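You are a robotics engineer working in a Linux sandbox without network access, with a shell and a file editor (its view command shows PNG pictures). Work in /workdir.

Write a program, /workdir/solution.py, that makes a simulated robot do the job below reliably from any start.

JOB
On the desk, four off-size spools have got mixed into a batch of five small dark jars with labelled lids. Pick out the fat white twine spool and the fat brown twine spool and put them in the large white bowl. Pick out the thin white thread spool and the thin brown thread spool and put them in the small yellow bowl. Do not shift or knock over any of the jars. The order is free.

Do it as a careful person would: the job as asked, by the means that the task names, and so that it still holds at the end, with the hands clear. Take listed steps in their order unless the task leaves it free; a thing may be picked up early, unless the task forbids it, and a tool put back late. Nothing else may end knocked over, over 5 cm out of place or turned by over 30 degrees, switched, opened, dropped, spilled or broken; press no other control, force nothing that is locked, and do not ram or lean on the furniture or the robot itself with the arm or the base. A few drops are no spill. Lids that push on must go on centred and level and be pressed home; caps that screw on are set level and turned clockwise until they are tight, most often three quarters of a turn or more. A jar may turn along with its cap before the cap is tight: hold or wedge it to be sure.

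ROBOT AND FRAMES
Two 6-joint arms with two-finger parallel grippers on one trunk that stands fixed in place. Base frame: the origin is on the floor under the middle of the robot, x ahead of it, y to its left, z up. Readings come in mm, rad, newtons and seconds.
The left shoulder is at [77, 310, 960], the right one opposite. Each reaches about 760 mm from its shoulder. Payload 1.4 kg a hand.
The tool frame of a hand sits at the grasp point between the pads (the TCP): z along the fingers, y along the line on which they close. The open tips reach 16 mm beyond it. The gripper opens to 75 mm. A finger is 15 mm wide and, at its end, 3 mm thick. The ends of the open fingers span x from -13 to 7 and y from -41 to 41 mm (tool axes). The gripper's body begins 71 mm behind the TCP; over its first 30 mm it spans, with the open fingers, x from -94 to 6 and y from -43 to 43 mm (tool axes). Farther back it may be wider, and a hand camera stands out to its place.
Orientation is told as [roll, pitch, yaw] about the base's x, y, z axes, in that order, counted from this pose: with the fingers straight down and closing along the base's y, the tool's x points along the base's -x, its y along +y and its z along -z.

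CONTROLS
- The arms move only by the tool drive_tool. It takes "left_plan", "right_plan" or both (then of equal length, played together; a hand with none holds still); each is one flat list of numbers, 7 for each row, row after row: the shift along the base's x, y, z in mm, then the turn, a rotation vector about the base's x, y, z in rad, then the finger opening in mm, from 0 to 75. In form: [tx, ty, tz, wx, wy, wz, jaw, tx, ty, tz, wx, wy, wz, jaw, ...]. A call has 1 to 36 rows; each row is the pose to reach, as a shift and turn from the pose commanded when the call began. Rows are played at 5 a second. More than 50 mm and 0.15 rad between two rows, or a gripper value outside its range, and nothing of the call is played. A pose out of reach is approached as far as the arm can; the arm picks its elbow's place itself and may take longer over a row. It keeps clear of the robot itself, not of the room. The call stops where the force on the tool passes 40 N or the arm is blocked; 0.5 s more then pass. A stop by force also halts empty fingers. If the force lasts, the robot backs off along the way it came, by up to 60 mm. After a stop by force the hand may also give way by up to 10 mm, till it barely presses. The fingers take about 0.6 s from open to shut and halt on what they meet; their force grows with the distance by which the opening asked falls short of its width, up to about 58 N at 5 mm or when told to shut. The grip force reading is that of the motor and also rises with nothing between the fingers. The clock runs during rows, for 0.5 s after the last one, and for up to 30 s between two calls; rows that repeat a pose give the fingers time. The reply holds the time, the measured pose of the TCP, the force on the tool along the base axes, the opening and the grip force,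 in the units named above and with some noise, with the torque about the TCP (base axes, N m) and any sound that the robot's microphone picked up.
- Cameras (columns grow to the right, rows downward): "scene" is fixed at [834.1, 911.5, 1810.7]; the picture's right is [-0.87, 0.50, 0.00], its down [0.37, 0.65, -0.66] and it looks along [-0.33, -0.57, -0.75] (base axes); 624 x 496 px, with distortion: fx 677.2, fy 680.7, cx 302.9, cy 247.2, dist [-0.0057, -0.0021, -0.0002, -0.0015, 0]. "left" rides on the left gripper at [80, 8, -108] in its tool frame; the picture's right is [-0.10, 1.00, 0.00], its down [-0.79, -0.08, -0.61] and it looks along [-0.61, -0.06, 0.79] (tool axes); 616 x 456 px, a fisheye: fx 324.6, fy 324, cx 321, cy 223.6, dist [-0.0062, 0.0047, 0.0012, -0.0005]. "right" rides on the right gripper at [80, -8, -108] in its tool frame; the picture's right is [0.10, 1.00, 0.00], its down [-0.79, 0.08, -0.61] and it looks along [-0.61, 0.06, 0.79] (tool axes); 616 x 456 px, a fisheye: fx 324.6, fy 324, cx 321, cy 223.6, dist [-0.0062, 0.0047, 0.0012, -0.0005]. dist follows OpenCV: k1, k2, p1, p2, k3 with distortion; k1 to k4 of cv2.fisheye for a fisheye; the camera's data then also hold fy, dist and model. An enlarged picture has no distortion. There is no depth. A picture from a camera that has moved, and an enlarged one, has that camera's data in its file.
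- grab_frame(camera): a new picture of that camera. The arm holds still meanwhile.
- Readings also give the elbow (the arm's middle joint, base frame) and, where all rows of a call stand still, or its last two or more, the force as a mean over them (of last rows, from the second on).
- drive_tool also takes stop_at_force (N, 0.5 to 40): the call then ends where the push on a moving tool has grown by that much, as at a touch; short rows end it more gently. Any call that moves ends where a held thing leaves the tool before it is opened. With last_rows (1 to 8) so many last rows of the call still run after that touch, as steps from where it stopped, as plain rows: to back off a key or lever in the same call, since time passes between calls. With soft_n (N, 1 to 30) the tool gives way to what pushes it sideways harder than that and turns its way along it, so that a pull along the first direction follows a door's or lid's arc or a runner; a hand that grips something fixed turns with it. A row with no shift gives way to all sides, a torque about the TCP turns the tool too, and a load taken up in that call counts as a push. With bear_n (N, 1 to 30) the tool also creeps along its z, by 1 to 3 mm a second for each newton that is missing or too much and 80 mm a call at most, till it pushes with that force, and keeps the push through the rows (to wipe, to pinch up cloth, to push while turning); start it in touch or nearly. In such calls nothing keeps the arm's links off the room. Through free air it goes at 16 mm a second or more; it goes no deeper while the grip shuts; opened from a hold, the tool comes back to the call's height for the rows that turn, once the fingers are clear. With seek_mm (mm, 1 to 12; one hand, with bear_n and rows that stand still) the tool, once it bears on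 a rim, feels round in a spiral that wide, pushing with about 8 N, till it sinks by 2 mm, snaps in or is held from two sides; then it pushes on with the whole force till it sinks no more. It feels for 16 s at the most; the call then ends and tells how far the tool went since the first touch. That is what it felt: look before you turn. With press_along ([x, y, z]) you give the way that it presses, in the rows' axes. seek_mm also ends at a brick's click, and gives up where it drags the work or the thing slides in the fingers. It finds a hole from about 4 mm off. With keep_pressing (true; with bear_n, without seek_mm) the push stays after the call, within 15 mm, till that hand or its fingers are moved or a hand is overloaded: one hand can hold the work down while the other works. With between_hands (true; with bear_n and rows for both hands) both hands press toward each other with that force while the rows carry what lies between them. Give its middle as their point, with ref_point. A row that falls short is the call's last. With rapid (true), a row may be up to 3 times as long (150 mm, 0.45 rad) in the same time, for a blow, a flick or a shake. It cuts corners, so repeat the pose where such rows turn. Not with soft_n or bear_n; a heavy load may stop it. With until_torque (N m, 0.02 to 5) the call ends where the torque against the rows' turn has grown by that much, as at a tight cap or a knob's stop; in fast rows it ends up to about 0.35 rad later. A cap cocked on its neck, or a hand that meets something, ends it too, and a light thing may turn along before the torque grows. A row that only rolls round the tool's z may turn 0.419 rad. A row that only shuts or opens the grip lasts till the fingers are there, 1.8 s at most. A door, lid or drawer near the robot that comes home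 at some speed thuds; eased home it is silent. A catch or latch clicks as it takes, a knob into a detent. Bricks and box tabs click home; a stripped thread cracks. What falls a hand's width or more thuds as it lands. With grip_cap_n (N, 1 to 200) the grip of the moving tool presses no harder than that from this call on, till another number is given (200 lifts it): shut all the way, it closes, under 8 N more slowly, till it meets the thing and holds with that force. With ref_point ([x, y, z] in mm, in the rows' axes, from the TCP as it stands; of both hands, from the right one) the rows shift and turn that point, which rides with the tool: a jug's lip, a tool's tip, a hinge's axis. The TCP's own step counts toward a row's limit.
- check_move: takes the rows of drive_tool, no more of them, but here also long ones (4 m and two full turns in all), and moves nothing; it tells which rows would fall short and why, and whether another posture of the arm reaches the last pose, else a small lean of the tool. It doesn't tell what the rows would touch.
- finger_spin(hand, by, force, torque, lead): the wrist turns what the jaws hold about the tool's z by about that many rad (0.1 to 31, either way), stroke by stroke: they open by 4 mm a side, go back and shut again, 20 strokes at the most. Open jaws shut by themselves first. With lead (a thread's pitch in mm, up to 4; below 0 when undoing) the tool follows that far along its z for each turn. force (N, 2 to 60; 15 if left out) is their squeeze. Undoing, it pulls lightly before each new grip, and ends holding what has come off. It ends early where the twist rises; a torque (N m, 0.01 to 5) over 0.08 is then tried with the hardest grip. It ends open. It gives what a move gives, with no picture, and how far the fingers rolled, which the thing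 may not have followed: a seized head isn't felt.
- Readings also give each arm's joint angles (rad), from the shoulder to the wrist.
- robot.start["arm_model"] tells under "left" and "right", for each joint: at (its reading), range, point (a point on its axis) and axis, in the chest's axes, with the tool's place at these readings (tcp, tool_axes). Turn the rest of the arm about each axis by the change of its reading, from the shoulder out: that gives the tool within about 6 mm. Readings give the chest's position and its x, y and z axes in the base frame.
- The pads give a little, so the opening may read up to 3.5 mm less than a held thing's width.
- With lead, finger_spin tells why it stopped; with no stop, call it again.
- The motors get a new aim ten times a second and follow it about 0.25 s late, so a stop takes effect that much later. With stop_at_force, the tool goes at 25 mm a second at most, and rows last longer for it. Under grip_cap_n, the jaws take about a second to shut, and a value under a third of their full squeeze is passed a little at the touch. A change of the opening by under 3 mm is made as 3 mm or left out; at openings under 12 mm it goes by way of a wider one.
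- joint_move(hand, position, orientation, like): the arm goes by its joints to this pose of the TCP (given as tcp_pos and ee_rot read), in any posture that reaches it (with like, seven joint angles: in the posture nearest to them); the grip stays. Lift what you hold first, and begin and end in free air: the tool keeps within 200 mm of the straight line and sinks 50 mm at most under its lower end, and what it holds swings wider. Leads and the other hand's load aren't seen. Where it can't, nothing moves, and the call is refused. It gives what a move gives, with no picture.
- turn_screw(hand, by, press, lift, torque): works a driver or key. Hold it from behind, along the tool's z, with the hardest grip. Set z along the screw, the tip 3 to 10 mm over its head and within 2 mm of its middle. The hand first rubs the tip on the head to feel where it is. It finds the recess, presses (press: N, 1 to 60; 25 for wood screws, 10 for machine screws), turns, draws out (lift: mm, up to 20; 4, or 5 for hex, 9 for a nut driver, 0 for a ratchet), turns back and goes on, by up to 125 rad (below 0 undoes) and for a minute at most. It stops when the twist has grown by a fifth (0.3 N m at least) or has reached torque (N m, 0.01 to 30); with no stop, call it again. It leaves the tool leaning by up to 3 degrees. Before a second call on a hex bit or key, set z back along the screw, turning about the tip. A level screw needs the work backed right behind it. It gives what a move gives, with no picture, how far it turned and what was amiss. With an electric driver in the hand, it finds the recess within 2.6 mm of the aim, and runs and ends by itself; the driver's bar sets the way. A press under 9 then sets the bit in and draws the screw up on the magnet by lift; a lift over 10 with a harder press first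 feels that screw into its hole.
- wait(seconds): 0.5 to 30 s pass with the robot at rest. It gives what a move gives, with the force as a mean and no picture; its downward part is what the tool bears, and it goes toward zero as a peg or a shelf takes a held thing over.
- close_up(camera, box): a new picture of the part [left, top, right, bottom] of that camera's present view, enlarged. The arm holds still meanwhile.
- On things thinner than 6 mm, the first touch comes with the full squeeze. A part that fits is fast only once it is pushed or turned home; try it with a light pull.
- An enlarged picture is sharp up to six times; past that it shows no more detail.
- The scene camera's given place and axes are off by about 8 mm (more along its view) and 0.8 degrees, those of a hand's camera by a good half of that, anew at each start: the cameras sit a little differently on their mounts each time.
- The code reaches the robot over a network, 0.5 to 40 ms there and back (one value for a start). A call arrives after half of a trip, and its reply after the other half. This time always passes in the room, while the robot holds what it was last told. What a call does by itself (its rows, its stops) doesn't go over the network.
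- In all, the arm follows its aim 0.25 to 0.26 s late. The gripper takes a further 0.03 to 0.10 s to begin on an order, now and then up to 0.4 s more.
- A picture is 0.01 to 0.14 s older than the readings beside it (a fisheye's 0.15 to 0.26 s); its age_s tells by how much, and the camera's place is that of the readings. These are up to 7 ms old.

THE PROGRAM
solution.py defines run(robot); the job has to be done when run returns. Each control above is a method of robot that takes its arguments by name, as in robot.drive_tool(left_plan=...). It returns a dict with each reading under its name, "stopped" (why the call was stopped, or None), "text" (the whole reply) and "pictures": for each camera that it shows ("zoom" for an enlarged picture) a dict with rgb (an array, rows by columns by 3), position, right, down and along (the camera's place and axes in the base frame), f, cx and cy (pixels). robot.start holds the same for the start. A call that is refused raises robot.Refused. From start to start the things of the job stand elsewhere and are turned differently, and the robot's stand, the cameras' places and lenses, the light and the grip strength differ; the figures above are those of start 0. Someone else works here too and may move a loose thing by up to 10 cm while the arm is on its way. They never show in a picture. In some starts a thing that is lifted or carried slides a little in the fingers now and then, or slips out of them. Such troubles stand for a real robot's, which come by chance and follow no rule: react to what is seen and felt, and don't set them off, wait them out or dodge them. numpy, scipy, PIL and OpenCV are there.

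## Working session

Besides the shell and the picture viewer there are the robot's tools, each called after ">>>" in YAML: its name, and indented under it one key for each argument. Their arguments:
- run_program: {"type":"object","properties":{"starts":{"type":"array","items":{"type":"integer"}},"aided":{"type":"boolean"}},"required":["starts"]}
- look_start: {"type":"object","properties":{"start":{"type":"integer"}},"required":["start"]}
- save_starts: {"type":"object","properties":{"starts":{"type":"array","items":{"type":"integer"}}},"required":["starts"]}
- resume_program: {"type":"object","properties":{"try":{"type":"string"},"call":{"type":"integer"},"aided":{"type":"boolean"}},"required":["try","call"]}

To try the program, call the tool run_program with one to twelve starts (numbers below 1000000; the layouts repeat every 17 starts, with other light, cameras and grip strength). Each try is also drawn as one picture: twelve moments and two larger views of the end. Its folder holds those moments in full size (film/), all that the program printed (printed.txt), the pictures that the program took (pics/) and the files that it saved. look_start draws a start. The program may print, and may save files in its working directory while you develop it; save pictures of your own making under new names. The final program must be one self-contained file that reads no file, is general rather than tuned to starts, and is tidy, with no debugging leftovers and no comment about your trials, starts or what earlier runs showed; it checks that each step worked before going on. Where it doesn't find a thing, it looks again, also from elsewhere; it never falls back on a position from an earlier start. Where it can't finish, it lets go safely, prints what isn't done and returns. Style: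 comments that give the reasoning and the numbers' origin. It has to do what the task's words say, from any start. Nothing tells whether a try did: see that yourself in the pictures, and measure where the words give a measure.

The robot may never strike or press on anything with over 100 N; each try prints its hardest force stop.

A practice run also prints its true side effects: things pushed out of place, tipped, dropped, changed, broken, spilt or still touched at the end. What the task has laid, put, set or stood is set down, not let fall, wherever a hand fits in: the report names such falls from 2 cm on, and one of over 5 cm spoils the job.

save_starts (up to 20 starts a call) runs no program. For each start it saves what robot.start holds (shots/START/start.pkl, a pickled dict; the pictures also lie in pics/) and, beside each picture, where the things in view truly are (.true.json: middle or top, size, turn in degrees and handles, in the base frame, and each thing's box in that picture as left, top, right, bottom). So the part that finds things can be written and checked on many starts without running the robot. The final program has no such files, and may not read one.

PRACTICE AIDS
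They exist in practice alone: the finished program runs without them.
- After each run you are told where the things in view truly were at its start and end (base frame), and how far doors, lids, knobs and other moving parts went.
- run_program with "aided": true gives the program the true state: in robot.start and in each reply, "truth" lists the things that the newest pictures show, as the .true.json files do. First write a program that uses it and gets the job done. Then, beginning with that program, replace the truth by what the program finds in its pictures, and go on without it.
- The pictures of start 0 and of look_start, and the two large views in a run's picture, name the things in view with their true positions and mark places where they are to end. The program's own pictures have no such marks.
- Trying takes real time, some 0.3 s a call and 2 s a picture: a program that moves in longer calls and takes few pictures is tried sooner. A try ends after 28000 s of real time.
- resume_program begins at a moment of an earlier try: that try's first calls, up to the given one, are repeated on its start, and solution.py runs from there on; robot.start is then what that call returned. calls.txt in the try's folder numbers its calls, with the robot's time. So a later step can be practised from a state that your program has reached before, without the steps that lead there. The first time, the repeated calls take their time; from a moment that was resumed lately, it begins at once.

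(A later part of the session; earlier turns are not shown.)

```bash
cd /workdir && wc -l p1.py p2.py dbg.py main.py && cat build.sh
```

```text
   436 p1.py
   783 p2.py
    72 dbg.py
  1219 main.py
  2510 total
cd /workdir && cat p1.py p2.py > main.py && cat main.py dbg.py > solution.py && python -c "import solution" && wc -l main.py
```

```bash
cd /workdir && cat p1.py
```

```text
"""Sort four spools out of a batch of jars: the twine into the white bowl, the thread into the yellow.

All things of the job are round and of known size, so their outlines are fitted to the pictures.
The scene camera gives a first map of the desk. The joint readings are too rough to work between
the jars (some mm and up to 6 degrees off), so before every close move the hand's camera is fitted
to that map too. That tells where the fingers truly are, and whether a thing has been moved.

Lengths are in mm and angles in rad, in the base frame unless said otherwise.
"""
import copy
from collections import namedtuple

import cv2
import numpy as np
from scipy.spatial.transform import Rotation

UP = np.array([0., 0., 1.])
DESK_Z = 760.                          # the desk's top
FOLDER_Z = 791.                        # the top of the blue folder on which the batch stands
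FOLDER_SIZE = np.array([310., 235.])
AREA = (360., -540., 860., 540.)       # x0, y0, x1, y1: the part of the desk that the arms can serve


def unit(v):
    return v / np.maximum(np.linalg.norm(v, axis=-1, keepdims=True), 1e-9)


def dot(a, b):
    return (a * b).sum(-1)


def turn(rotation_vector):
    return Rotation.from_rotvec(rotation_vector).as_matrix()


def turn_between(axes_from, axes_to):
    return Rotation.from_matrix(axes_to @ np.swapaxes(axes_from, -1, -2)).as_rotvec()


def heading(yaw):
    return np.stack([np.cos(yaw), np.sin(yaw), 0 * yaw], -1)


def grid(area, step):
    x, y = np.meshgrid(np.arange(area[0], area[2], step), np.arange(area[1], area[3], step), indexing='ij')
    return np.stack([x, y], -1)


def square(centre, half):
    return centre[0] - half, centre[1] - half, centre[0] + half, centre[1] + half


# ---------------------------------------------------------------------------------------------
# What the things look like

# Boxes in (L, a, b) of CIE Lab, with a and b in percent of L + 16 so that shade hardly changes them.
# A white wall gets a wider box than a white top, as it takes on the tint of the desk or the folder.
COLOURS = {
    'white': ((18, -5, -8), (101, 6, 14)),
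    'white wall': ((20, -6, -30), (101, 12, 30)),
    'black': ((0, -10, -40), (20, 18, 25)),
    'tan': ((7, -9, 18), (101, 16, 48)),
    'brown': ((6, 8, 8), (76, 34, 52)),
    'dark brown': ((2, 15, 8), (42, 40, 65)),
    'yellow': ((15, -18, 50), (101, 38, 95)),
}
LIGHT, DARK, EITHER = 1, -1, 0         # how the inner side of an edge compares with the outer

Edges = namedtuple('Edges', 'place along out shade shown')


def colour_match(lab, name):
    """1 inside the colour's box, fading out over about 5 units."""
    low, high = COLOURS[name]
    c = np.concatenate([lab[..., :1], 100 * lab[..., 1:] / (lab[..., :1] + 16)], -1)
    return np.exp(-((c - np.clip(c, low, high)) ** 2).sum(-1) / 5 ** 2)


class Shape:
    """A solid of revolution, with sizes measured in enlarged pictures.

    profile: (radius, height) corners from the middle of the foot, outward and up, to the middle of the top.
    lines:   {corner: shade} for circles that show as an edge wherever they face the camera.
    rims:    {corner: shade} for circles that show only as part of the silhouette.
    walls:   {corner: shade} for the silhouette of the wall that rises from that corner.
    patches: (colour, corner, fraction of the way to the next corner) where the colour is tested.
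    hollow:  a bowl's inside, as (radius, height) corners.
    """

    def __init__(self, profile, lines, rims, walls, patches, hollow=None):
        self.profile = np.array(profile, float)
        self.lines, self.rims, self.walls, self.patches = lines, rims, walls, patches
        self.hollow = None if hollow is None else np.array(hollow, float)
        self.radius, self.height = self.profile.max(0)
        self.slopes = unit(np.diff(self.profile, axis=0))
        self.spacing = np.sqrt(self.radius)     # between edge points: 20 to 60 of them round a thing

    def _frame(self, middle, axis, eye):
        """For n poses: a function that places (radius, height, angle from the eye's side), and the eye's (r, h)."""
        foot = middle - axis * self.height / 2
        eye_h = dot(eye - foot, axis)[:, None]
        flat = eye - foot - eye_h * axis
        near = unit(flat)
        side = np.cross(axis, near)

        def put(r, h, angle):
            out = np.cos(angle)[..., None] * near[:, None] + np.sin(angle)[..., None] * side[:, None]
            return foot[:, None] + np.asarray(h)[..., None] * axis[:, None] + np.asarray(r)[..., None] * out, out
        return put, np.linalg.norm(flat, axis=1)[:, None] + 1e-6, eye_h

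    def _facing(self, face, r, h, angle, eye_r, eye_h):
        """The cosine between a face's normal and the way to the eye."""
        dr, dh = self.slopes[face]
        return (dh * (eye_r * np.cos(angle) - r) - dr * (eye_h - h)) / np.hypot(eye_r, eye_h - h)

    def edges(self, middle, axis, eye):
        """The m edge points of each of n poses, as seen from the eye; every field is (n, m) or (n, m, 3)."""
        put, eye_r, eye_h = self._frame(middle, axis, eye)
        parts = []
        for corner, shade in {**self.lines, **self.rims}.items():
            r, h = self.profile[corner]
            angle = np.linspace(0, 2 * np.pi, int(2 * np.pi * r / self.spacing), endpoint=False)
            below, above = (self._facing(face, r, h, angle, eye_r, eye_h) > 0 for face in (corner - 1, corner))
            place, out = put(r, h, angle)
            (dr, dh), (next_dr, next_dh) = self.slopes[corner - 1:corner + 1]
            shown = (below != above) & (dr * next_dh > dh * next_dr)    # a hollow corner makes no silhouette
            if corner in self.lines:
                shown |= below & (self._facing(corner, r, h, angle, eye_r, eye_h) > .1)
            parts.append((place, np.cross(axis[:, None], out), out, np.full(shown.shape, shade), shown))
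        for corner, shade in self.walls.items():
            (r, h0), (_, h1) = self.profile[corner:corner + 2]
            h = np.arange(h0 + self.spacing / 2, h1, self.spacing)
            angle = np.arccos(np.minimum(r / eye_r, 1)) * np.repeat([-1, 1], len(h))
            place, out = put(r, np.tile(h, 2), angle)
            parts.append((place, axis[:, None] + 0 * out, out, np.full(angle.shape, shade), abs(angle) > .3))
        return Edges(*(np.concatenate(field, 1) for field in zip(*parts)))

    def colour_points(self, middle, axis, eye):
        """For each patch: its colour, its points (n, 5, 3) and which of them face the eye."""
        put, eye_r, eye_h = self._frame(middle, axis, eye)
        for colour, corner, fraction in self.patches:
            r, h = self.profile[corner] + fraction * (self.profile[corner + 1] - self.profile[corner])
            angle = np.linspace(-1, 1, 5) * (.7 if self.slopes[corner, 1] else 2.5)
            yield colour, put(r, h, angle)[0], self._facing(corner, r, h, angle, eye_r, eye_h) > .25


def thread_spool(colour):
    """Thread between two white flanges."""
    return Shape([(0, 0), (13.3, 0), (13.3, 3), (11.8, 3), (11.8, 49), (13.3, 49), (13.3, 52), (0, 52)],
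                 {6: EITHER}, {1: LIGHT, 5: EITHER}, {3: EITHER}, [('white', 6, .5), (colour, 3, .35), (colour, 3, .7)])


def twine_spool(top, wall):
    """A ball of twine with round shoulders; its tan core stands out by 4 mm at both ends."""
    return Shape([(0, 0), (11.3, 0), (11.3, 4), (21.2, 4), (24.5, 8.5), (24.5, 53.5), (21.2, 58), (11.3, 58),
                  (11.3, 62), (0, 62)], {7: EITHER, 8: EITHER}, dict.fromkeys((3, 4, 5, 6), EITHER), {4: EITHER},
                 [('tan', 8, .5), (top, 6, .3), (wall, 4, .35), (wall, 4, .7)])


def bowl(radius, height, colour, hollow):
    """To the cameras a bowl is its rim and the colour within it."""
    return Shape([(0, 0), (.5 * radius, 0), (.85 * radius, .45 * height), (radius, height), (0, height)],
                 {3: EITHER}, {}, {}, [(colour, 3, .15), (colour, 3, .3)], hollow)


SHAPES = {
    # A jar is told by its black lid and the white middle of its label.
    'jar': Shape([(0, 0), (19, 0), (19, 39), (20.5, 39), (20.5, 51), (13.4, 51), (0, 51)],
                 {5: LIGHT}, {4: DARK}, {3: DARK}, [('white', 5, .35), ('black', 3, .5)]),
    'white thread spool': thread_spool('white wall'),
    'brown thread spool': thread_spool('dark brown'),
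    'white twine spool': twine_spool('white', 'white wall'),
    'brown twine spool': twine_spool('brown', 'brown'),
    'white bowl': bowl(94, 52, 'white wall', [(0, 6), (38, 6), (62, 13), (79, 27), (90, 52)]),
    'yellow bowl': bowl(59.7, 51, 'yellow', [(0, 6), (24, 6), (39, 13), (50, 27), (56, 51)]),
}


class Thing:
    def __init__(self, name, middle, axis=UP):
        self.name, self.shape = name, SHAPES[name]
        self.middle, self.axis = np.array(middle, float), np.array(axis, float)
        self.slack = np.zeros(6)        # how far it may be shifted and turned from this pose (one sigma)
        self.score = 0.                 # how well it matched the last picture
        self.in_sight = 0.              # the share of its outline that this could show

    @property
    def is_bowl(self):
        return self.shape.hollow is not None

    @property
    def upright(self):
        return self.axis[2] > .8

    def edges(self, eye):
        return Edges(*(field[0] for field in self.shape.edges(self.middle[None], self.axis[None], eye)))

    def rings(self, profile=None):
        """The corners of its profile (or of another) swept round its axis: (corners, 20, 3)."""
        u = unit(np.cross(self.axis, UP if abs(self.axis[2]) < .9 else [1., 0., 0.]))
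        angle = np.linspace(0, 2 * np.pi, 20, endpoint=False)[:, None]
        out = np.cos(angle) * u + np.sin(angle) * np.cross(self.axis, u)
        r, h = np.transpose(self.shape.profile if profile is None else profile)[..., None, None]
        return self.middle + (h - self.shape.height / 2) * self.axis + r * out

    def hull(self):
        """Points on the cylinder that encloses it."""
        return self.rings([(self.shape.radius, h) for h in np.linspace(0, self.shape.height, 5)]).reshape(-1, 3)

    def span(self, way):
        """Its width along these directions."""
        cosine = np.minimum(abs(way @ self.axis), 1)
        return self.shape.height * cosine + 2 * self.shape.radius * np.sqrt(1 - cosine ** 2)

    def top_at(self, xy):
        """The height of its upper surface over these places, 0 beside it."""
        shape, d = self.shape, xy - self.middle[:2]
        if self.upright:
            r = np.linalg.norm(d, axis=-1)
            h = np.interp(r, *shape.hollow.T) if self.is_bowl else shape.height
            lean = (1 - self.axis[2] ** 2) ** .5 * shape.height / 2
            return np.where(r < shape.radius + lean, self.middle[2] - shape.height / 2 + h, 0)
        way = unit(self.axis[:2])
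        along, across = d @ way, d @ [-way[1], way[0]]
        bulge = np.sqrt(np.maximum(shape.radius ** 2 - across ** 2, 0))
        return np.where((abs(along) < shape.height / 2) & (bulge > 0), self.middle[2] + along * self.axis[2] + bulge, 0)


# ---------------------------------------------------------------------------------------------
# Fitting outlines to pictures

def sample(image, uv, border=cv2.BORDER_REPLICATE, blend=cv2.INTER_LINEAR):
    """The image's values at any array of pixel places (folded into rows, as cv2.remap limits their length)."""
    flat = uv.reshape(-1, 2).astype(np.float32)
    folded = np.resize(flat, (len(flat) // 1024 + 1, 1024, 2))
    values = cv2.remap(image, folded, None, blend, borderMode=border)
    return values.reshape(-1, *image.shape[2:])[:len(flat)].reshape(uv.shape[:-1] + image.shape[2:])


class View:
    """A picture and its camera, whose pose (eye, axes) can be corrected by fitting."""

    def __init__(self, picture):
        self.eye = np.array(picture['position'], float)
        self.axes = Rotation.from_matrix(np.array([picture[k] for k in ('right', 'down', 'along')]).T).as_matrix()
        self.f = np.array([picture['f'], picture.get('fy', picture['f'])])
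        self.centre = np.array([picture['cx'], picture['cy']])
        self.fisheye = picture['dist'] if picture.get('model') == 'fisheye' else None
        smooth = cv2.GaussianBlur(picture['rgb'].astype(np.float32) / 255, (0, 0), .7)
        self.lab = cv2.cvtColor(smooth, cv2.COLOR_RGB2Lab)
        self.blind = np.zeros(self.lab.shape[:2], np.uint8)     # 1 where the robot is in the way
        self._fields = {}

    def lens(self, c):
        if self.fisheye is None:
            return self.centre + self.f * c[..., :2] / np.maximum(c[..., 2:], 1)
        r = np.hypot(c[..., 0], c[..., 1]) + 1e-9
        angle = np.arctan2(r, c[..., 2])
        bent = angle * np.polyval([*self.fisheye[::-1], 1], angle ** 2)
        return self.centre + self.f * c[..., :2] * (bent / r)[..., None]

    def project(self, points):
        return self.lens((points - self.eye) @ self.axes)

    def move(self, change, pivot):
        """Shift the camera by change[:3] and turn it by change[3:] about the pivot."""
        self.eye = pivot + turn(change[3:]) @ (self.eye - pivot) + change[:3]
        self.axes = turn(change[3:]) @ self.axes

    def paint(self, image, points, value):
        corners = np.clip(self.project(points.reshape(-1, 3)), -3000, 3000).round().astype(np.int32)
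        cv2.fillConvexPoly(image, cv2.convexHull(corners), value)

    def range_to(self, middle):
        """Of two things on a desk, the one that is nearer in plan hides the other."""
        return np.linalg.norm((middle - self.eye)[..., :2], axis=-1) + 1

    def cover(self, things):
        """For each pixel the range of the nearest of these things; 0 for the robot and the picture's margin."""
        cover = np.where(self.blind, 0, 1e4).astype(np.float32)
        for thing in things:
            layer, distance = np.full_like(cover, 1e4), float(self.range_to(thing.middle))
            self.paint(layer, thing.rings(), max(distance - thing.is_bowl * thing.shape.radius, 1))
            if thing.is_bowl:                   # through its mouth one sees as far as its far wall
                self.paint(layer, thing.rings()[-2], distance + .7 * thing.shape.radius)
            cover = np.minimum(cover, layer)
        return cv2.erode(cover, np.ones((5, 5)), borderValue=0)

    def sees(self, cover, uv, middle, shape):
        own = self.range_to(middle) - (shape.hollow is not None) * shape.radius
        return sample(cover, uv, cv2.BORDER_CONSTANT) > np.maximum(own[..., None] - .5, .5)

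    def edge_pixels(self, edges):
        """Where edge points lie in the picture, and their outward normals there."""
        uv = self.project(edges.place)
        along = unit(self.project(edges.place + edges.along) - uv)
        normal = np.stack([along[..., 1], -along[..., 0]], -1)
        return uv, normal * np.sign(dot(normal, self.project(edges.place + edges.out) - uv))[..., None]

    def edge_support(self, uv, normal, shade, blur):
        """Near 1 on an edge that runs and is shaded as expected, however faint; near 0 elsewhere.

        A blur of some pixels lets an edge be felt from that far off.
        """
        if not self._fields:
            gx, gy = (cv2.Sobel(self.lab, cv2.CV_32F, dx, 1 - dx, scale=1 / 8) for dx in (1, 0))
            xx, yy, xy = dot(gx, gx), dot(gy, gy), dot(gx, gy)
            total = xx + yy + 1.5 ** 2          # slopes under 1.5 Lab units a pixel are grain
            crest = np.sqrt((xx + yy) / (cv2.dilate(xx + yy, np.ones((5, 5))) + 1e-3))
            self._fields[0] = crest[..., None] * np.dstack(
                [(xx - yy) / total, 2 * xy / total, gx[..., 0] / np.sqrt(total), gy[..., 0] / np.sqrt(total)])
        if blur not in self._fields:
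            self._fields[blur] = cv2.GaussianBlur(self._fields[0], (0, 0), blur)
        field, nx, ny = sample(self._fields[blur], uv), normal[..., 0], normal[..., 1]
        runs = field[..., 0] * (nx * nx - ny * ny) + field[..., 1] * 2 * nx * ny
        return np.where(shade == EITHER, runs, (runs - shade * dot(field[..., 2:], normal)) / 2)

    def nearest_edges(self, uv, normal, shade, reach):
        """How many pixels along each normal the nearest fitting edge lies, and a weight for its strength."""
        offsets = np.arange(-reach - 1.5, reach + 1.6, .5)
        line = sample(self.lab, uv[:, None] + offsets[:, None] * normal[:, None])
        slope = (line[:, 4:] - line[:, :-4]) / 2
        strength = np.linalg.norm(slope, axis=2) * (slope[..., 0] * shade[:, None] <= 0)
        before, here, after, offsets = strength[:, :-2], strength[:, 1:-1], strength[:, 2:], offsets[3:-3]
        merit = (here >= before) * (here > after) * here / (here + 4) * np.exp(-2 * (offsets / reach) ** 2)
        best = np.arange(len(uv)), merit.argmax(1)
        between = .25 * (after - before)[best] / np.maximum((2 * here - before - after)[best], 1e-3)
        weight = (merit[best] > 0) * here[best] ** 2 / (here[best] ** 2 + 2 ** 2)
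        return offsets[best[1]] + np.clip(between, -.5, .5), weight

    def seen_edges(self, things, others=()):
        """The edge points of the things that nothing hides, and the index of each point's thing."""
        cover, parts = self.cover([*things, *others]), []
        for thing in things:
            edges = thing.edges(self.eye)
            seen = edges.shown & self.sees(cover, self.project(edges.place), thing.middle, thing.shape)
            parts.append([field[seen] for field in edges])
        owner = np.repeat(np.arange(len(things)), [len(part[0]) for part in parts])
        return Edges(*(np.concatenate(field) for field in zip(*parts))), owner

    def colour_score(self, shape, middle, axis, cover):
        """How well n poses of a shape match in colour; a hidden patch counts as a fair match."""
        score = np.ones(len(middle))
        for colour, points, facing in shape.colour_points(middle, axis, self.eye):
            uv = self.project(points)
            seen = facing & self.sees(cover, uv, middle, shape)
            score *= ((seen * colour_match(sample(self.lab, uv), colour)).sum(1) + .45) / (seen.sum(1) + .5)
        return score

    def edge_score(self, shape, middle, axis, cover, blur=0):
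        """How well n poses of a shape match in outline, and the share of each outline that is in sight."""
        edges = shape.edges(middle, axis, self.eye)
        uv, normal = self.edge_pixels(edges)
        seen = edges.shown & self.sees(cover, uv, middle, shape)
        support = self.edge_support(uv, normal, edges.shade, blur)
        count, whole = seen.sum(1), edges.shown.sum(1)
        return (seen * support).sum(1) / (.55 * count + .45 * whole + 1), count / np.maximum(whole, 1)

    def judge(self, thing, others):
        """Give the thing its score where it is thought to be."""
        pose = thing.shape, thing.middle[None], thing.axis[None], self.cover(others)
        outline, in_sight = self.edge_score(*pose)
        thing.score, thing.in_sight = outline[0] * np.sqrt(self.colour_score(*pose)[0]), in_sight[0]

    def align(self, edges, pivot, spread):
        """Search the camera's pose, about `spread` round the present one, by breeding the best guesses."""
        rng = np.random.default_rng(0)
        normal = self.edge_pixels(edges)[1]
        pool = rng.normal(size=(3000, 6)) * spread
        for blur in (6, 4, 4, 2.5, 2.5, 1.5, 1.5):
            local = ((edges.place - pivot - pool[:, None, :3]) @ turn(pool[:, 3:]) + pivot - self.eye) @ self.axes
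            uv = self.lens(local)
            free = sample(1 - self.blind, uv, cv2.BORDER_CONSTANT)
            score = (self.edge_support(uv, normal, edges.shade, blur) * free).sum(1)
            best = pool[np.argsort(-score * np.exp(-.01 * ((pool / spread) ** 2).sum(1)))[:60]]
            a, b, c = rng.integers(len(best), size=(3, 700))
            stir = rng.normal(size=(700, 6)) * spread * blur / 100
            pool = np.vstack([best, best[a // 2] + (best[b] - best[c]) / 2 + stir])
        self.move(best[0], pivot)

    def refine(self, edges_now, things, prior, pivot):
        """Move the camera and the things until the outlines lie on the picture's edges.

        This is a Kalman update, repeated while the search for edges narrows. The unknowns are a shift and a
        turn of the camera and then of each thing; prior is their covariance, and the new one is returned.
        """
        total, identity = np.zeros(len(prior)), np.eye(len(prior))
        for reach in (5, 4, 3, 3, 2, 2):
            edges, owner = edges_now()
            uv, normal = self.edge_pixels(edges)
            miss, weight = self.nearest_edges(uv, normal, edges.shade, reach)
            pull = np.stack([dot(self.project(edges.place + step) - uv, normal) for step in np.eye(3)], 1)
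            slopes = np.hstack([-pull, -np.cross(edges.place - pivot, pull)] + [
                np.hstack([pull, np.cross(edges.place - thing.middle, pull)]) * (owner == i)[:, None]
                for i, thing in enumerate(things)])
            change = 0 * total
            for _ in range(3):
                # Stray edges count less (Cauchy); 2 px a point allows for errors that neighbours share.
                trust = weight / (1 + ((miss - slopes @ change) / (.35 * reach)) ** 2) / 2 ** 2
                information = slopes.T @ (trust[:, None] * slopes)
                posterior = np.linalg.solve(identity + prior @ information, prior)
                change = posterior @ (slopes.T @ (trust * miss) + information @ total) - total
            total += change
            self.move(change[:6], pivot)
            for thing, part in zip(things, change[6:].reshape(-1, 6)):
                thing.middle, thing.axis = thing.middle + part[:3], turn(part[3:]) @ thing.axis
        return (posterior + posterior.T) / 2

    def find(self, name, middle, axis, others, slack_of):
        """The best match for a thing among the given poses, or None; in doubt a standing one.

        The four likeliest are refined before they are compared.
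        """
        shape, cover = SHAPES[name], self.cover(others)
        # Under 0.85 px a mm a spool can't be told from a jar's label; only a bowl may be partly out of view.
        scale = self.f[0] / np.linalg.norm(middle - self.eye, axis=1)
        uv, rim = self.project(middle), 20 if shape.hollow is None else 150
        inside = ((uv > -rim) & (uv < np.add(self.blind.shape[::-1], rim))).all(1)
        tried = np.flatnonzero(inside & ((scale > .85) | (shape.hollow is not None)))
        score = np.zeros(len(middle) + 1)
        for batch in np.split(tried, range(3000, len(tried), 3000)):
            colour = self.colour_score(shape, middle[batch], axis[batch], cover)
            batch, colour = batch[colour > .15], colour[colour > .15]
            if len(batch):
                blur = np.clip(round(1.5 * np.median(scale[tried])), 1, 4)      # half the step between poses
                score[batch] = self.edge_score(shape, middle[batch], axis[batch], cover, blur)[0] * np.sqrt(colour)
        found = []
        while len(found) < 4 and score.max() > .03:
            thing = Thing(name, middle[score.argmax()], axis[score.argmax()])
            score[:-1][np.linalg.norm(middle - thing.middle, axis=1) < 10] = 0
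            thing.slack = slack_of(thing)
            prior = np.diag(np.r_[np.zeros(6), thing.slack] ** 2)
            self.refine(lambda: self.seen_edges([thing], others), [thing], prior, self.eye)
            self.judge(thing, others)
            found.append(thing)
        return max(found, key=lambda match: match.score + .06 * match.upright, default=None)
```

```bash
cd /workdir && sed -n 1,400p p2.py
```

```text
# ---------------------------------------------------------------------------------------------
# The map of the desk

# Which hand takes which spool where: each bowl stands on the side of one arm, out of the other's reach.
BOWL_FOR = {'white twine spool': 'white bowl', 'brown twine spool': 'white bowl',
            'white thread spool': 'yellow bowl', 'brown thread spool': 'yellow bowl'}
BOWLS = ['white bowl', 'yellow bowl']
EXPECTED = BOWLS + ['jar'] * 5 + list(BOWL_FOR)

# A thing in plain sight scores 0.45 to 0.65, a chance likeness under 0.4 and an empty place under 0.2.
SURE, FAIR = .38, .24


class Setback(Exception):
    """A step has not worked; the job goes on from a new look at the desk."""


def is_gone(thing):
    """Whether the last picture has shown its place without it."""
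    return thing.in_sight > .55 and thing.score < FAIR * thing.in_sight


class Desk:
    """Where the things stand. Every picture is fitted to this map, and corrects it."""

    def __init__(self):
        self.things = []
        self.folder = None          # its middle and its axes (rows), in plan
        self.upset = set()          # spools that may be lying on their sides
        self.held = None            # the name of the spool that is in a hand

    def get(self, name):
        return next((thing for thing in self.things if thing.name == name), None)

    def others(self, thing):
        return [other for other in self.things if other is not thing]

    def missing(self):
        known = [thing.name for thing in self.things] + [self.held]
        return sorted({name for name in EXPECTED if known.count(name) < EXPECTED.count(name)})

    def forget(self, name):
        """Take a spool off the map, to be sought anew in any pose."""
        self.things = self.others(self.get(name))
        self.upset.add(name)

    def bowl_round(self, thing):
        """The bowl that the thing is in, or None."""
        for bowl in self.things:
            if bowl.is_bowl and bowl is not thing:
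                if np.linalg.norm((thing.middle - bowl.middle)[:2]) < bowl.shape.radius - 8:
                    return bowl
        return None

    def is_done(self, name):
        spool = self.get(name)
        bowl = spool and self.bowl_round(spool)
        return bowl is not None and bowl.name == BOWL_FOR[name]

    def find_folder(self, view):
        """Lay the folder's outline over the most blue. Wood counts slightly against it, glare not at all."""
        yellowness = view.lab[..., 2] / (view.lab[..., 0] + 16)
        blue = np.interp(yellowness, [-.3, -.08, .1, .2], [1, 0, 0, -.04]).astype(np.float32)
        best, step = .1, 3
        for yaw in np.radians(np.arange(0, 180, 1.5)):
            axes = turn(yaw * UP).T[:2]
            places = grid(square((0, 0), 400), step) @ axes + (np.mean(AREA[::2]), 0, FOLDER_Z)
            plan = sample(blue, view.project(places), cv2.BORDER_CONSTANT)
            share = cv2.blur(plan, (FOLDER_SIZE[::-1] / step).astype(int), borderType=cv2.BORDER_CONSTANT)
            if share.max() > best:
                best, self.folder = share.max(), (places.reshape(-1, 3)[share.argmax(), :2], axes[:, :2])

    def within_folder(self, xy):
        """How far inside the folder's edge these places lie; negative outside."""
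        middle, axes = self.folder
        return (FOLDER_SIZE / 2 - abs((xy - middle) @ axes.T)).min(-1)

    def heights(self, xy, things):
        """The height of the desk, the pile of folders (the lower ones stand out by up to 40 mm) and these things."""
        height = np.interp(self.within_folder(xy), [-45, -40, -5, 0], [DESK_Z, 772, 785, FOLDER_Z])
        for thing in things:
            top = thing.top_at(xy)
            height = np.where(top > 0, top if thing.is_bowl else np.maximum(height, top), height)
        return height

    def slack_of(self, thing):
        """What stands on the desk or the folder can only be shifted; anything else may also lean and roll."""
        foot = thing.middle[2] - thing.shape.height / 2
        level = thing.upright and min(abs(foot - DESK_Z), abs(foot - FOLDER_Z)) < .5
        return np.array([4, 4, 0, 0, 0, 0] if level else [3, 3, 4, .1, .1, .1], float)

    def resting_poses(self, name, area, others):
        """The poses (middles, axes) in which a thing could rest within an area, 3 mm and 15 degrees apart."""
        shape, poses = SHAPES[name], []
        xy = grid((*np.maximum(area[:2], AREA[:2]), *np.minimum(area[2:], AREA[2:])), 3).reshape(-1, 2)

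        def apart(other):
            return np.linalg.norm(xy - other.middle[:2], axis=1)

        def axes(*leans):
            ways = heading(np.radians(np.arange(0, 360, 15)))
            return [UP] + [np.sin(a) * way + np.cos(a) * UP for a in np.radians(leans) for way in ways if name in self.upset]

        inside, free = self.within_folder(xy), np.ones(len(xy), bool)
        if name in BOWLS:
            return np.insert(xy[inside < -20], 2, DESK_Z + shape.height / 2, 1), np.tile(UP, ((inside < -20).sum(), 1))
        for other in others:
            free &= apart(other) > .8 * (shape.radius + other.shape.radius)
        # The folder's outline may be off by some cm, and the lower folders stand out beside it.
        for level, where in ((FOLDER_Z, inside > -40), (775, abs(inside + 22) < 22), (DESK_Z, inside < 0)):
            poses += [(np.insert(xy[where & free], 2, level + Thing(name, UP, axis).span(UP) / 2, 1), axis)
                      for axis in axes(90)]
        for bowl in (other for other in others if other.is_bowl and name in BOWL_FOR):
            spots = xy[apart(bowl) < bowl.shape.radius - 1.5 * shape.radius]
            for axis in axes(20, 45, 70, 90):
                hull = Thing(name, np.zeros(3), axis).hull()
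                height = (bowl.top_at(spots[:, None] + hull[:, :2]) - hull[:, 2]).max(1)
                poses.append((np.c_[spots, height][height < bowl.middle[2] + 28], axis))
        return np.vstack([middle for middle, _ in poses]), np.vstack([0 * middle + axis for middle, axis in poses])

    def search(self, view, name, area, others):
        """The best match for a thing in an area. A view from under 20 degrees above tells too little of distance."""
        middle, axis = self.resting_poses(name, area, others)
        steep = unit(view.eye - middle)[:, 2] > .34
        return view.find(name, middle[steep], axis[steep], others, self.slack_of)

    def register(self, view, pivot, spread):
        """Fit the camera to the map, and the map to the picture. If they don't agree, both stay as they are."""
        if not self.things:
            return False
        things, before = copy.deepcopy(self.things), (view.eye, view.axes)
        view.align(view.seen_edges(things)[0], pivot, spread)
        prior = np.diag(np.concatenate([spread, *(thing.slack for thing in things)]) ** 2)
        doubt = np.sqrt(np.diag(view.refine(lambda: view.seen_edges(things), things, prior, pivot)))
        for thing in things:
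            view.judge(thing, set(things) - {thing})
        if sum(thing.score for thing in things) < FAIR * max(sum(thing.in_sight for thing in things), .5):
            view.eye, view.axes = before
            return False
        for thing, fitted, slack in zip(self.things, things, doubt[6:].reshape(-1, 6)):
            # A little slack is kept, since every picture's fit has errors of its own.
            thing.middle, thing.axis = fitted.middle, fitted.axis
            thing.slack = np.maximum(slack, .4 * self.slack_of(thing))
        return True

    def revise(self, view):
        """Seek each thing that isn't plainly at its place as far round as it may have been moved (100 mm)."""
        changed = False
        for thing in self.things:
            view.judge(thing, self.others(thing))
        for thing in sorted(self.things, key=lambda each: -each.in_sight - each.is_bowl):
            match = thing.score < SURE and self.search(view, thing.name, square(thing.middle, 115), self.others(thing))
            if match:
                # It takes more to move a thing far whose old place hasn't been seen empty.
                near = np.linalg.norm(match.middle - thing.middle) < 20
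                if match.score > max(SURE if near or is_gone(thing) else SURE + .12, thing.score + .1):
                    vars(thing).update(vars(match))
                    changed = True
        return changed

    def complete(self, view, names, area=AREA):
        """Add the missing things that the picture shows, the surest first, as it may hide part of the next."""
        while True:
            matches = [self.search(view, name, area, self.things) for name in self.missing() if name in names]
            best = max(filter(None, matches), key=lambda match: match.score, default=None)
            if best is None or best.score < SURE:
                return
            self.things.append(best)

    def update(self, view, pivot, spreads):
        """Take in a picture, trying the spreads of its camera's pose in turn. Tells whether it fits the map."""
        fits = any(self.register(view, pivot, spread) for spread in spreads)
        if self.revise(view):
            fits = self.register(view, pivot, spreads[0])
        if fits:
            self.complete(view, EXPECTED)
        return fits


class Relief:
    """A height map of the desk, which tells how low the hand can come."""
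    STEP = 1.5
    AREA = (AREA[0] - 150, AREA[1] - 60, AREA[2] + 30, AREA[3] + 60)      # the hand's camera trails behind

    def __init__(self, desk, things):
        self.maps = {0: desk.heights(grid(self.AREA, self.STEP), things).astype(np.float32)}

    def lowest(self, position, points, margin):
        """The least height of the TCP above `position` at which points round it pass everything by a margin."""
        if margin not in self.maps:
            size = 2 * round(margin / self.STEP) + 1
            self.maps[margin] = cv2.dilate(self.maps[0], cv2.getStructuringElement(cv2.MORPH_ELLIPSE, (size, size)))
        cells = (position[..., None, :2] + points[..., :2] - self.AREA[:2]) / self.STEP
        return (sample(self.maps[margin], cells[..., ::-1], blend=cv2.INTER_NEAREST) - points[..., 2]).max(-1)

    def room(self, position, points):
        """How far the points keep from everything to the side, up to 12 mm; negative if they hit something."""
        return 1.5 * sum(self.lowest(position, points, margin) + margin / 4 < position[..., 2]
                         for margin in np.arange(0, 13, 1.5)) - 1.5


class SceneCamera:
    def __init__(self, robot, desk):
        self.robot, self.desk = robot, desk
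        self.whole = View(robot.start['pictures']['scene'])
        self.shift, self.twist = np.zeros(3), np.eye(3)     # what takes its given pose to the map's frame

    def zoom(self, area):
        corners = np.array([[x, y, z] for x in area[::2] for y in area[1::2] for z in (DESK_Z, FOLDER_Z + 65)])
        uv = np.clip(self.whole.project(corners), 0, self.whole.blind.shape[::-1])
        box = [int(value) for value in (*uv.min(0), *uv.max(0))]
        if min(box[2] - box[0], box[3] - box[1]) < 30:
            box = [0, 0, *self.whole.blind.shape[::-1]]
        view = View(self.robot.close_up(camera='scene', box=box)['pictures']['zoom'])
        view.eye, view.axes = view.eye + self.shift, self.twist @ view.axes
        return view

    def look(self, middle, half):
        """Bring the map up to date in a square of the desk."""
        view = self.zoom(square(middle, half))
        eye, axes = view.eye, view.axes
        if self.desk.update(view, np.r_[middle[:2], FOLDER_Z], [np.r_[4, 4, 8, .004, .004, .004]]):
            self.shift, self.twist = self.shift + view.eye - eye, view.axes @ axes.T @ self.twist
        else:
            self.desk.complete(view, EXPECTED)

    def first_map(self):
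        view = self.zoom(AREA)
        self.desk.find_folder(view)
        if self.desk.folder is None:
            raise Setback('the folder with the jars is not to be seen')
        self.desk.complete(view, BOWLS)
        area = square(self.desk.folder[0], 165)
        self.desk.complete(self.zoom(area), EXPECTED, area)


# ---------------------------------------------------------------------------------------------
# The arms and hands

DOWN = np.diag([-1., 1., -1.])          # the tool's axes at zero roll, pitch and yaw
WIDE = 75.                              # the fingers' largest opening
TRAVEL_Z = 910.                         # the fingertips then pass 40 mm over the tallest spool
FRICTION = 12.                          # the joints' friction holds the hand about so far off its ordered height
GRIP_N = 20.                            # ample for a spool of under 100 g, and gentle on its card core

# A finger's sections, measured in pictures: its z and the x of its front edge (tool axes), and its thickness.
# Its back is flat, at x = 6.
FINGER = np.array([(16, -6, 3), (-12, -30, 7), (-34, -52, 15), (-60, -95, 24), (-74, -95, 24)], float)


def tool_axes(yaw, tilt):
    """Fingers that close level and lean forward from straight down by `tilt`, toward the heading `yaw`."""
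    angles = np.stack(np.broadcast_arrays(-tilt, yaw), -1)
    return Rotation.from_euler('yz', angles).as_matrix() @ DOWN


def finger_points(opening, sections=FINGER):
    """Points on the faces of both fingers in the tool frame: (2, sections, 10, 3)."""
    return np.array([[[(x, sign * (opening / 2 + y), z) for x in np.linspace(front, 6, 5) for y in (0, thickness)]
                      for z, front, thickness in sections] for sign in (-1, 1)])


def hand_points(opening):
    """Points on all that can touch something: the fingers, the body's lower edge, the camera and its stalk."""
    depth = np.linspace(0, len(FINGER) - 1, 21)
    sections = np.stack([np.interp(depth, range(len(FINGER)), column) for column in FINGER.T], 1)
    body = [(x, y, z) for x, z in ((6, -71), (20, -101)) for y in range(-60, 61, 15)]
    camera = [(x, y, z) for x in range(20, 96, 15) for y in (-22, 0, 22) for z in (-94, -122)]
    return np.vstack([finger_points(opening, sections).reshape(-1, 3), body, camera])


def finger_outline(opening):
    """The fingers' silhouette from the hand's camera: the inner face's front edge and the back's outer edge."""
    front = [(6, 0, 16)] + [(x, 0, z) for z, x, _ in FINGER[:3]]
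    back = [(6, thickness, z) for z, _, thickness in FINGER[:3]]
    parts = []
    for sign in (-1, 1):
        for line, out in ((front, (-1, 0, 1)), (back, (0, sign, 0))):
            corners = np.add(line, (0, opening / 2, 0)) * (1, sign, 1)
            for a, b in zip(corners, corners[1:]):
                parts += [(place, unit(b - a), out, DARK, True) for place in np.linspace(a, b, 12)[1:-1]]
    return Edges(*(np.array(field) for field in zip(*parts)))


def spun(axes, points):
    """Points of the tool frame as offsets in the base frame, for one or many orientations of the tool."""
    return points @ np.swapaxes(axes, -1, -2)


class Arm:
    """Tells from the robot's own model which poses an arm reaches."""

    def __init__(self, start, side):
        model = start['arm_model'][side]
        chest, origin = np.array(start['chest axes']), np.array(start['chest position'])
        real = np.ptp(model['range'], axis=1) > 0
        self.angles = np.array(model['at'])[real]
        self.points = np.array(model['point'])[real] @ chest + origin
        self.ways = unit(np.array(model['axis'])[real] @ chest)
        self.position = np.array(model['tcp']) @ chest + origin
        self.axes = Rotation.from_matrix((np.array(model['tool_axes']) @ chest).T).as_matrix()
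        # Leave the joints some play for corrections, most of all at the stretched elbow.
        self.limits = np.array(model['range'])[real].T + [[.12, .12, .42, .12, .12, .12], [-.12] * 6]

    def bearing(self, position):
        """The heading from the arm's first joint to a place."""
        return np.arctan2(position[..., 1] - self.points[0, 1], position[..., 0] - self.points[0, 0])

    def reaches(self, position, axes):
        """For n poses: whether damped least squares comes within 1 mm (0.005 rad counts as much)."""
        angles = np.tile(self.angles, (len(position), 1))
        for _ in range(40):
            spin, shift, joints = np.eye(3), np.zeros(3), []
            for point, way, change in zip(self.points, self.ways, (angles - self.angles).T):
                joints.append((spin @ point + shift, spin @ way + 0 * position))
                spin = spin @ turn(np.outer(change, way))
                shift = joints[-1][0] - spin @ point
            tcp = spin @ self.position + shift
            miss = np.hstack([position - tcp, 200 * turn_between(spin @ self.axes, axes)])
            slopes = np.stack([np.hstack([np.cross(way, tcp - point), 200 * way]) for point, way in joints], 1)
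            normal = slopes @ np.swapaxes(slopes, 1, 2) + 100 * np.eye(6)
            step = np.linalg.solve(normal, slopes @ miss[..., None])[..., 0]
            angles = np.clip(angles + step / np.maximum(abs(step).max(1, keepdims=True) / .3, 1), *self.limits)
        return np.linalg.norm(miss, axis=1) < 1


class Hand:
    """One hand and its camera. `position` and `axes` are its true pose: the readings, corrected by the last look."""

    def __init__(self, robot, side, desk):
        self.robot, self.side, self.desk = robot, side, desk
        self.arm = Arm(robot.start, side)
        self.sign = 1 if side == 'left' else -1
        self.shift, self.twist = np.zeros(3), np.eye(3)
        self.opening = WIDE             # as ordered; `width` is as read
        self.lead = 0.                  # how far above the hand's height the ordered one lies
        self.load = None                # the spool between the fingers, in the tool frame
        self.way = np.inf               # how far it has gone since the last look that fitted
        self.calibrated = False
        self.read(robot.start)
        camera = View(robot.start['pictures'][side])
        self.mount = (camera.eye - self.position) @ self.axes, self.axes.T @ camera.axes

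    def read(self, reply):
        self.read_position = np.array(reply[f'{self.side}_tcp_pos'])
        self.read_axes = Rotation.from_euler('xyz', reply[f'{self.side}_ee_rot']).as_matrix() @ DOWN
        self.width = reply[f'{self.side}_gripper_width']

    @property
    def position(self):
        return self.read_position + self.shift

    @property
    def axes(self):
        return self.read_axes @ self.twist

    def reaches(self, position, axes, *heights):
        """For n poses: whether the arm reaches each, and also the places at these heights over it."""
        positions = [position] + [position * (1, 1, 0) + height * UP for height in heights]
        reached = self.arm.reaches(np.vstack(positions) - self.shift, np.vstack([axes @ self.twist.T] * len(positions)))
        return reached.reshape(len(positions), -1).all(0)

    def body(self, opening=None):
        """Points on the hand and what it holds, in the tool frame."""
        points = hand_points(self.width if opening is None else opening)
        return points if self.load is None else np.vstack([points, self.load.hull()])

    def move(self, position=None, axes=None, opening=None, pace=25, **options):
        """Go straight by what is missing to a pose, easing in and out, at `pace` mm a row on average.

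        As friction holds the arm back, it stops short where it reverses; the next move makes that up.
        Two rows at rest follow, as the hand's pictures are a quarter of a second old.
        """
        shift = np.zeros(3) if position is None else position - self.position
        spin = np.zeros(3) if axes is None else turn_between(self.axes, axes)
        self.opening = self.opening if opening is None else float(opening)
        count = int(min(max(np.linalg.norm(shift) / pace, np.linalg.norm(spin) / .08) + 1, 34))
        part = np.minimum(np.arange(1, count + 3) / count, 1)
        rows = np.insert(np.outer(part * part * (3 - 2 * part), np.r_[shift, spin]), 6, self.opening, 1)
        reply = self.robot.drive_tool(**{f'{self.side}_plan': rows.ravel().tolist()}, **options)
        ordered = self.read_position[2] + self.lead + shift[2]
        self.read(reply)
        self.lead = 0. if reply['stopped'] else ordered - self.read_position[2]
        self.way += np.linalg.norm(shift) + 200 * np.linalg.norm(spin)
        if self.load is not None and self.width < 2 * self.load.shape.radius - 9:
            name, self.load, self.desk.held = self.load.name, None, None
            self.desk.upset.add(name)
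            raise Setback(f'the {name} has slipped out of the fingers')
        if reply['stopped']:
            raise Setback(f'the {self.side} arm was stopped: {reply["stopped"]}')

    def rise(self, height, pace=25):
        """Go straight up, so far that no level move can then sink below this height."""
        for _ in range(3):
            missing = height - self.position[2] + np.clip(FRICTION - self.lead, 0, 45)
            if missing < 4:
                return
            self.move(self.position + missing * UP, pace=pace)
```

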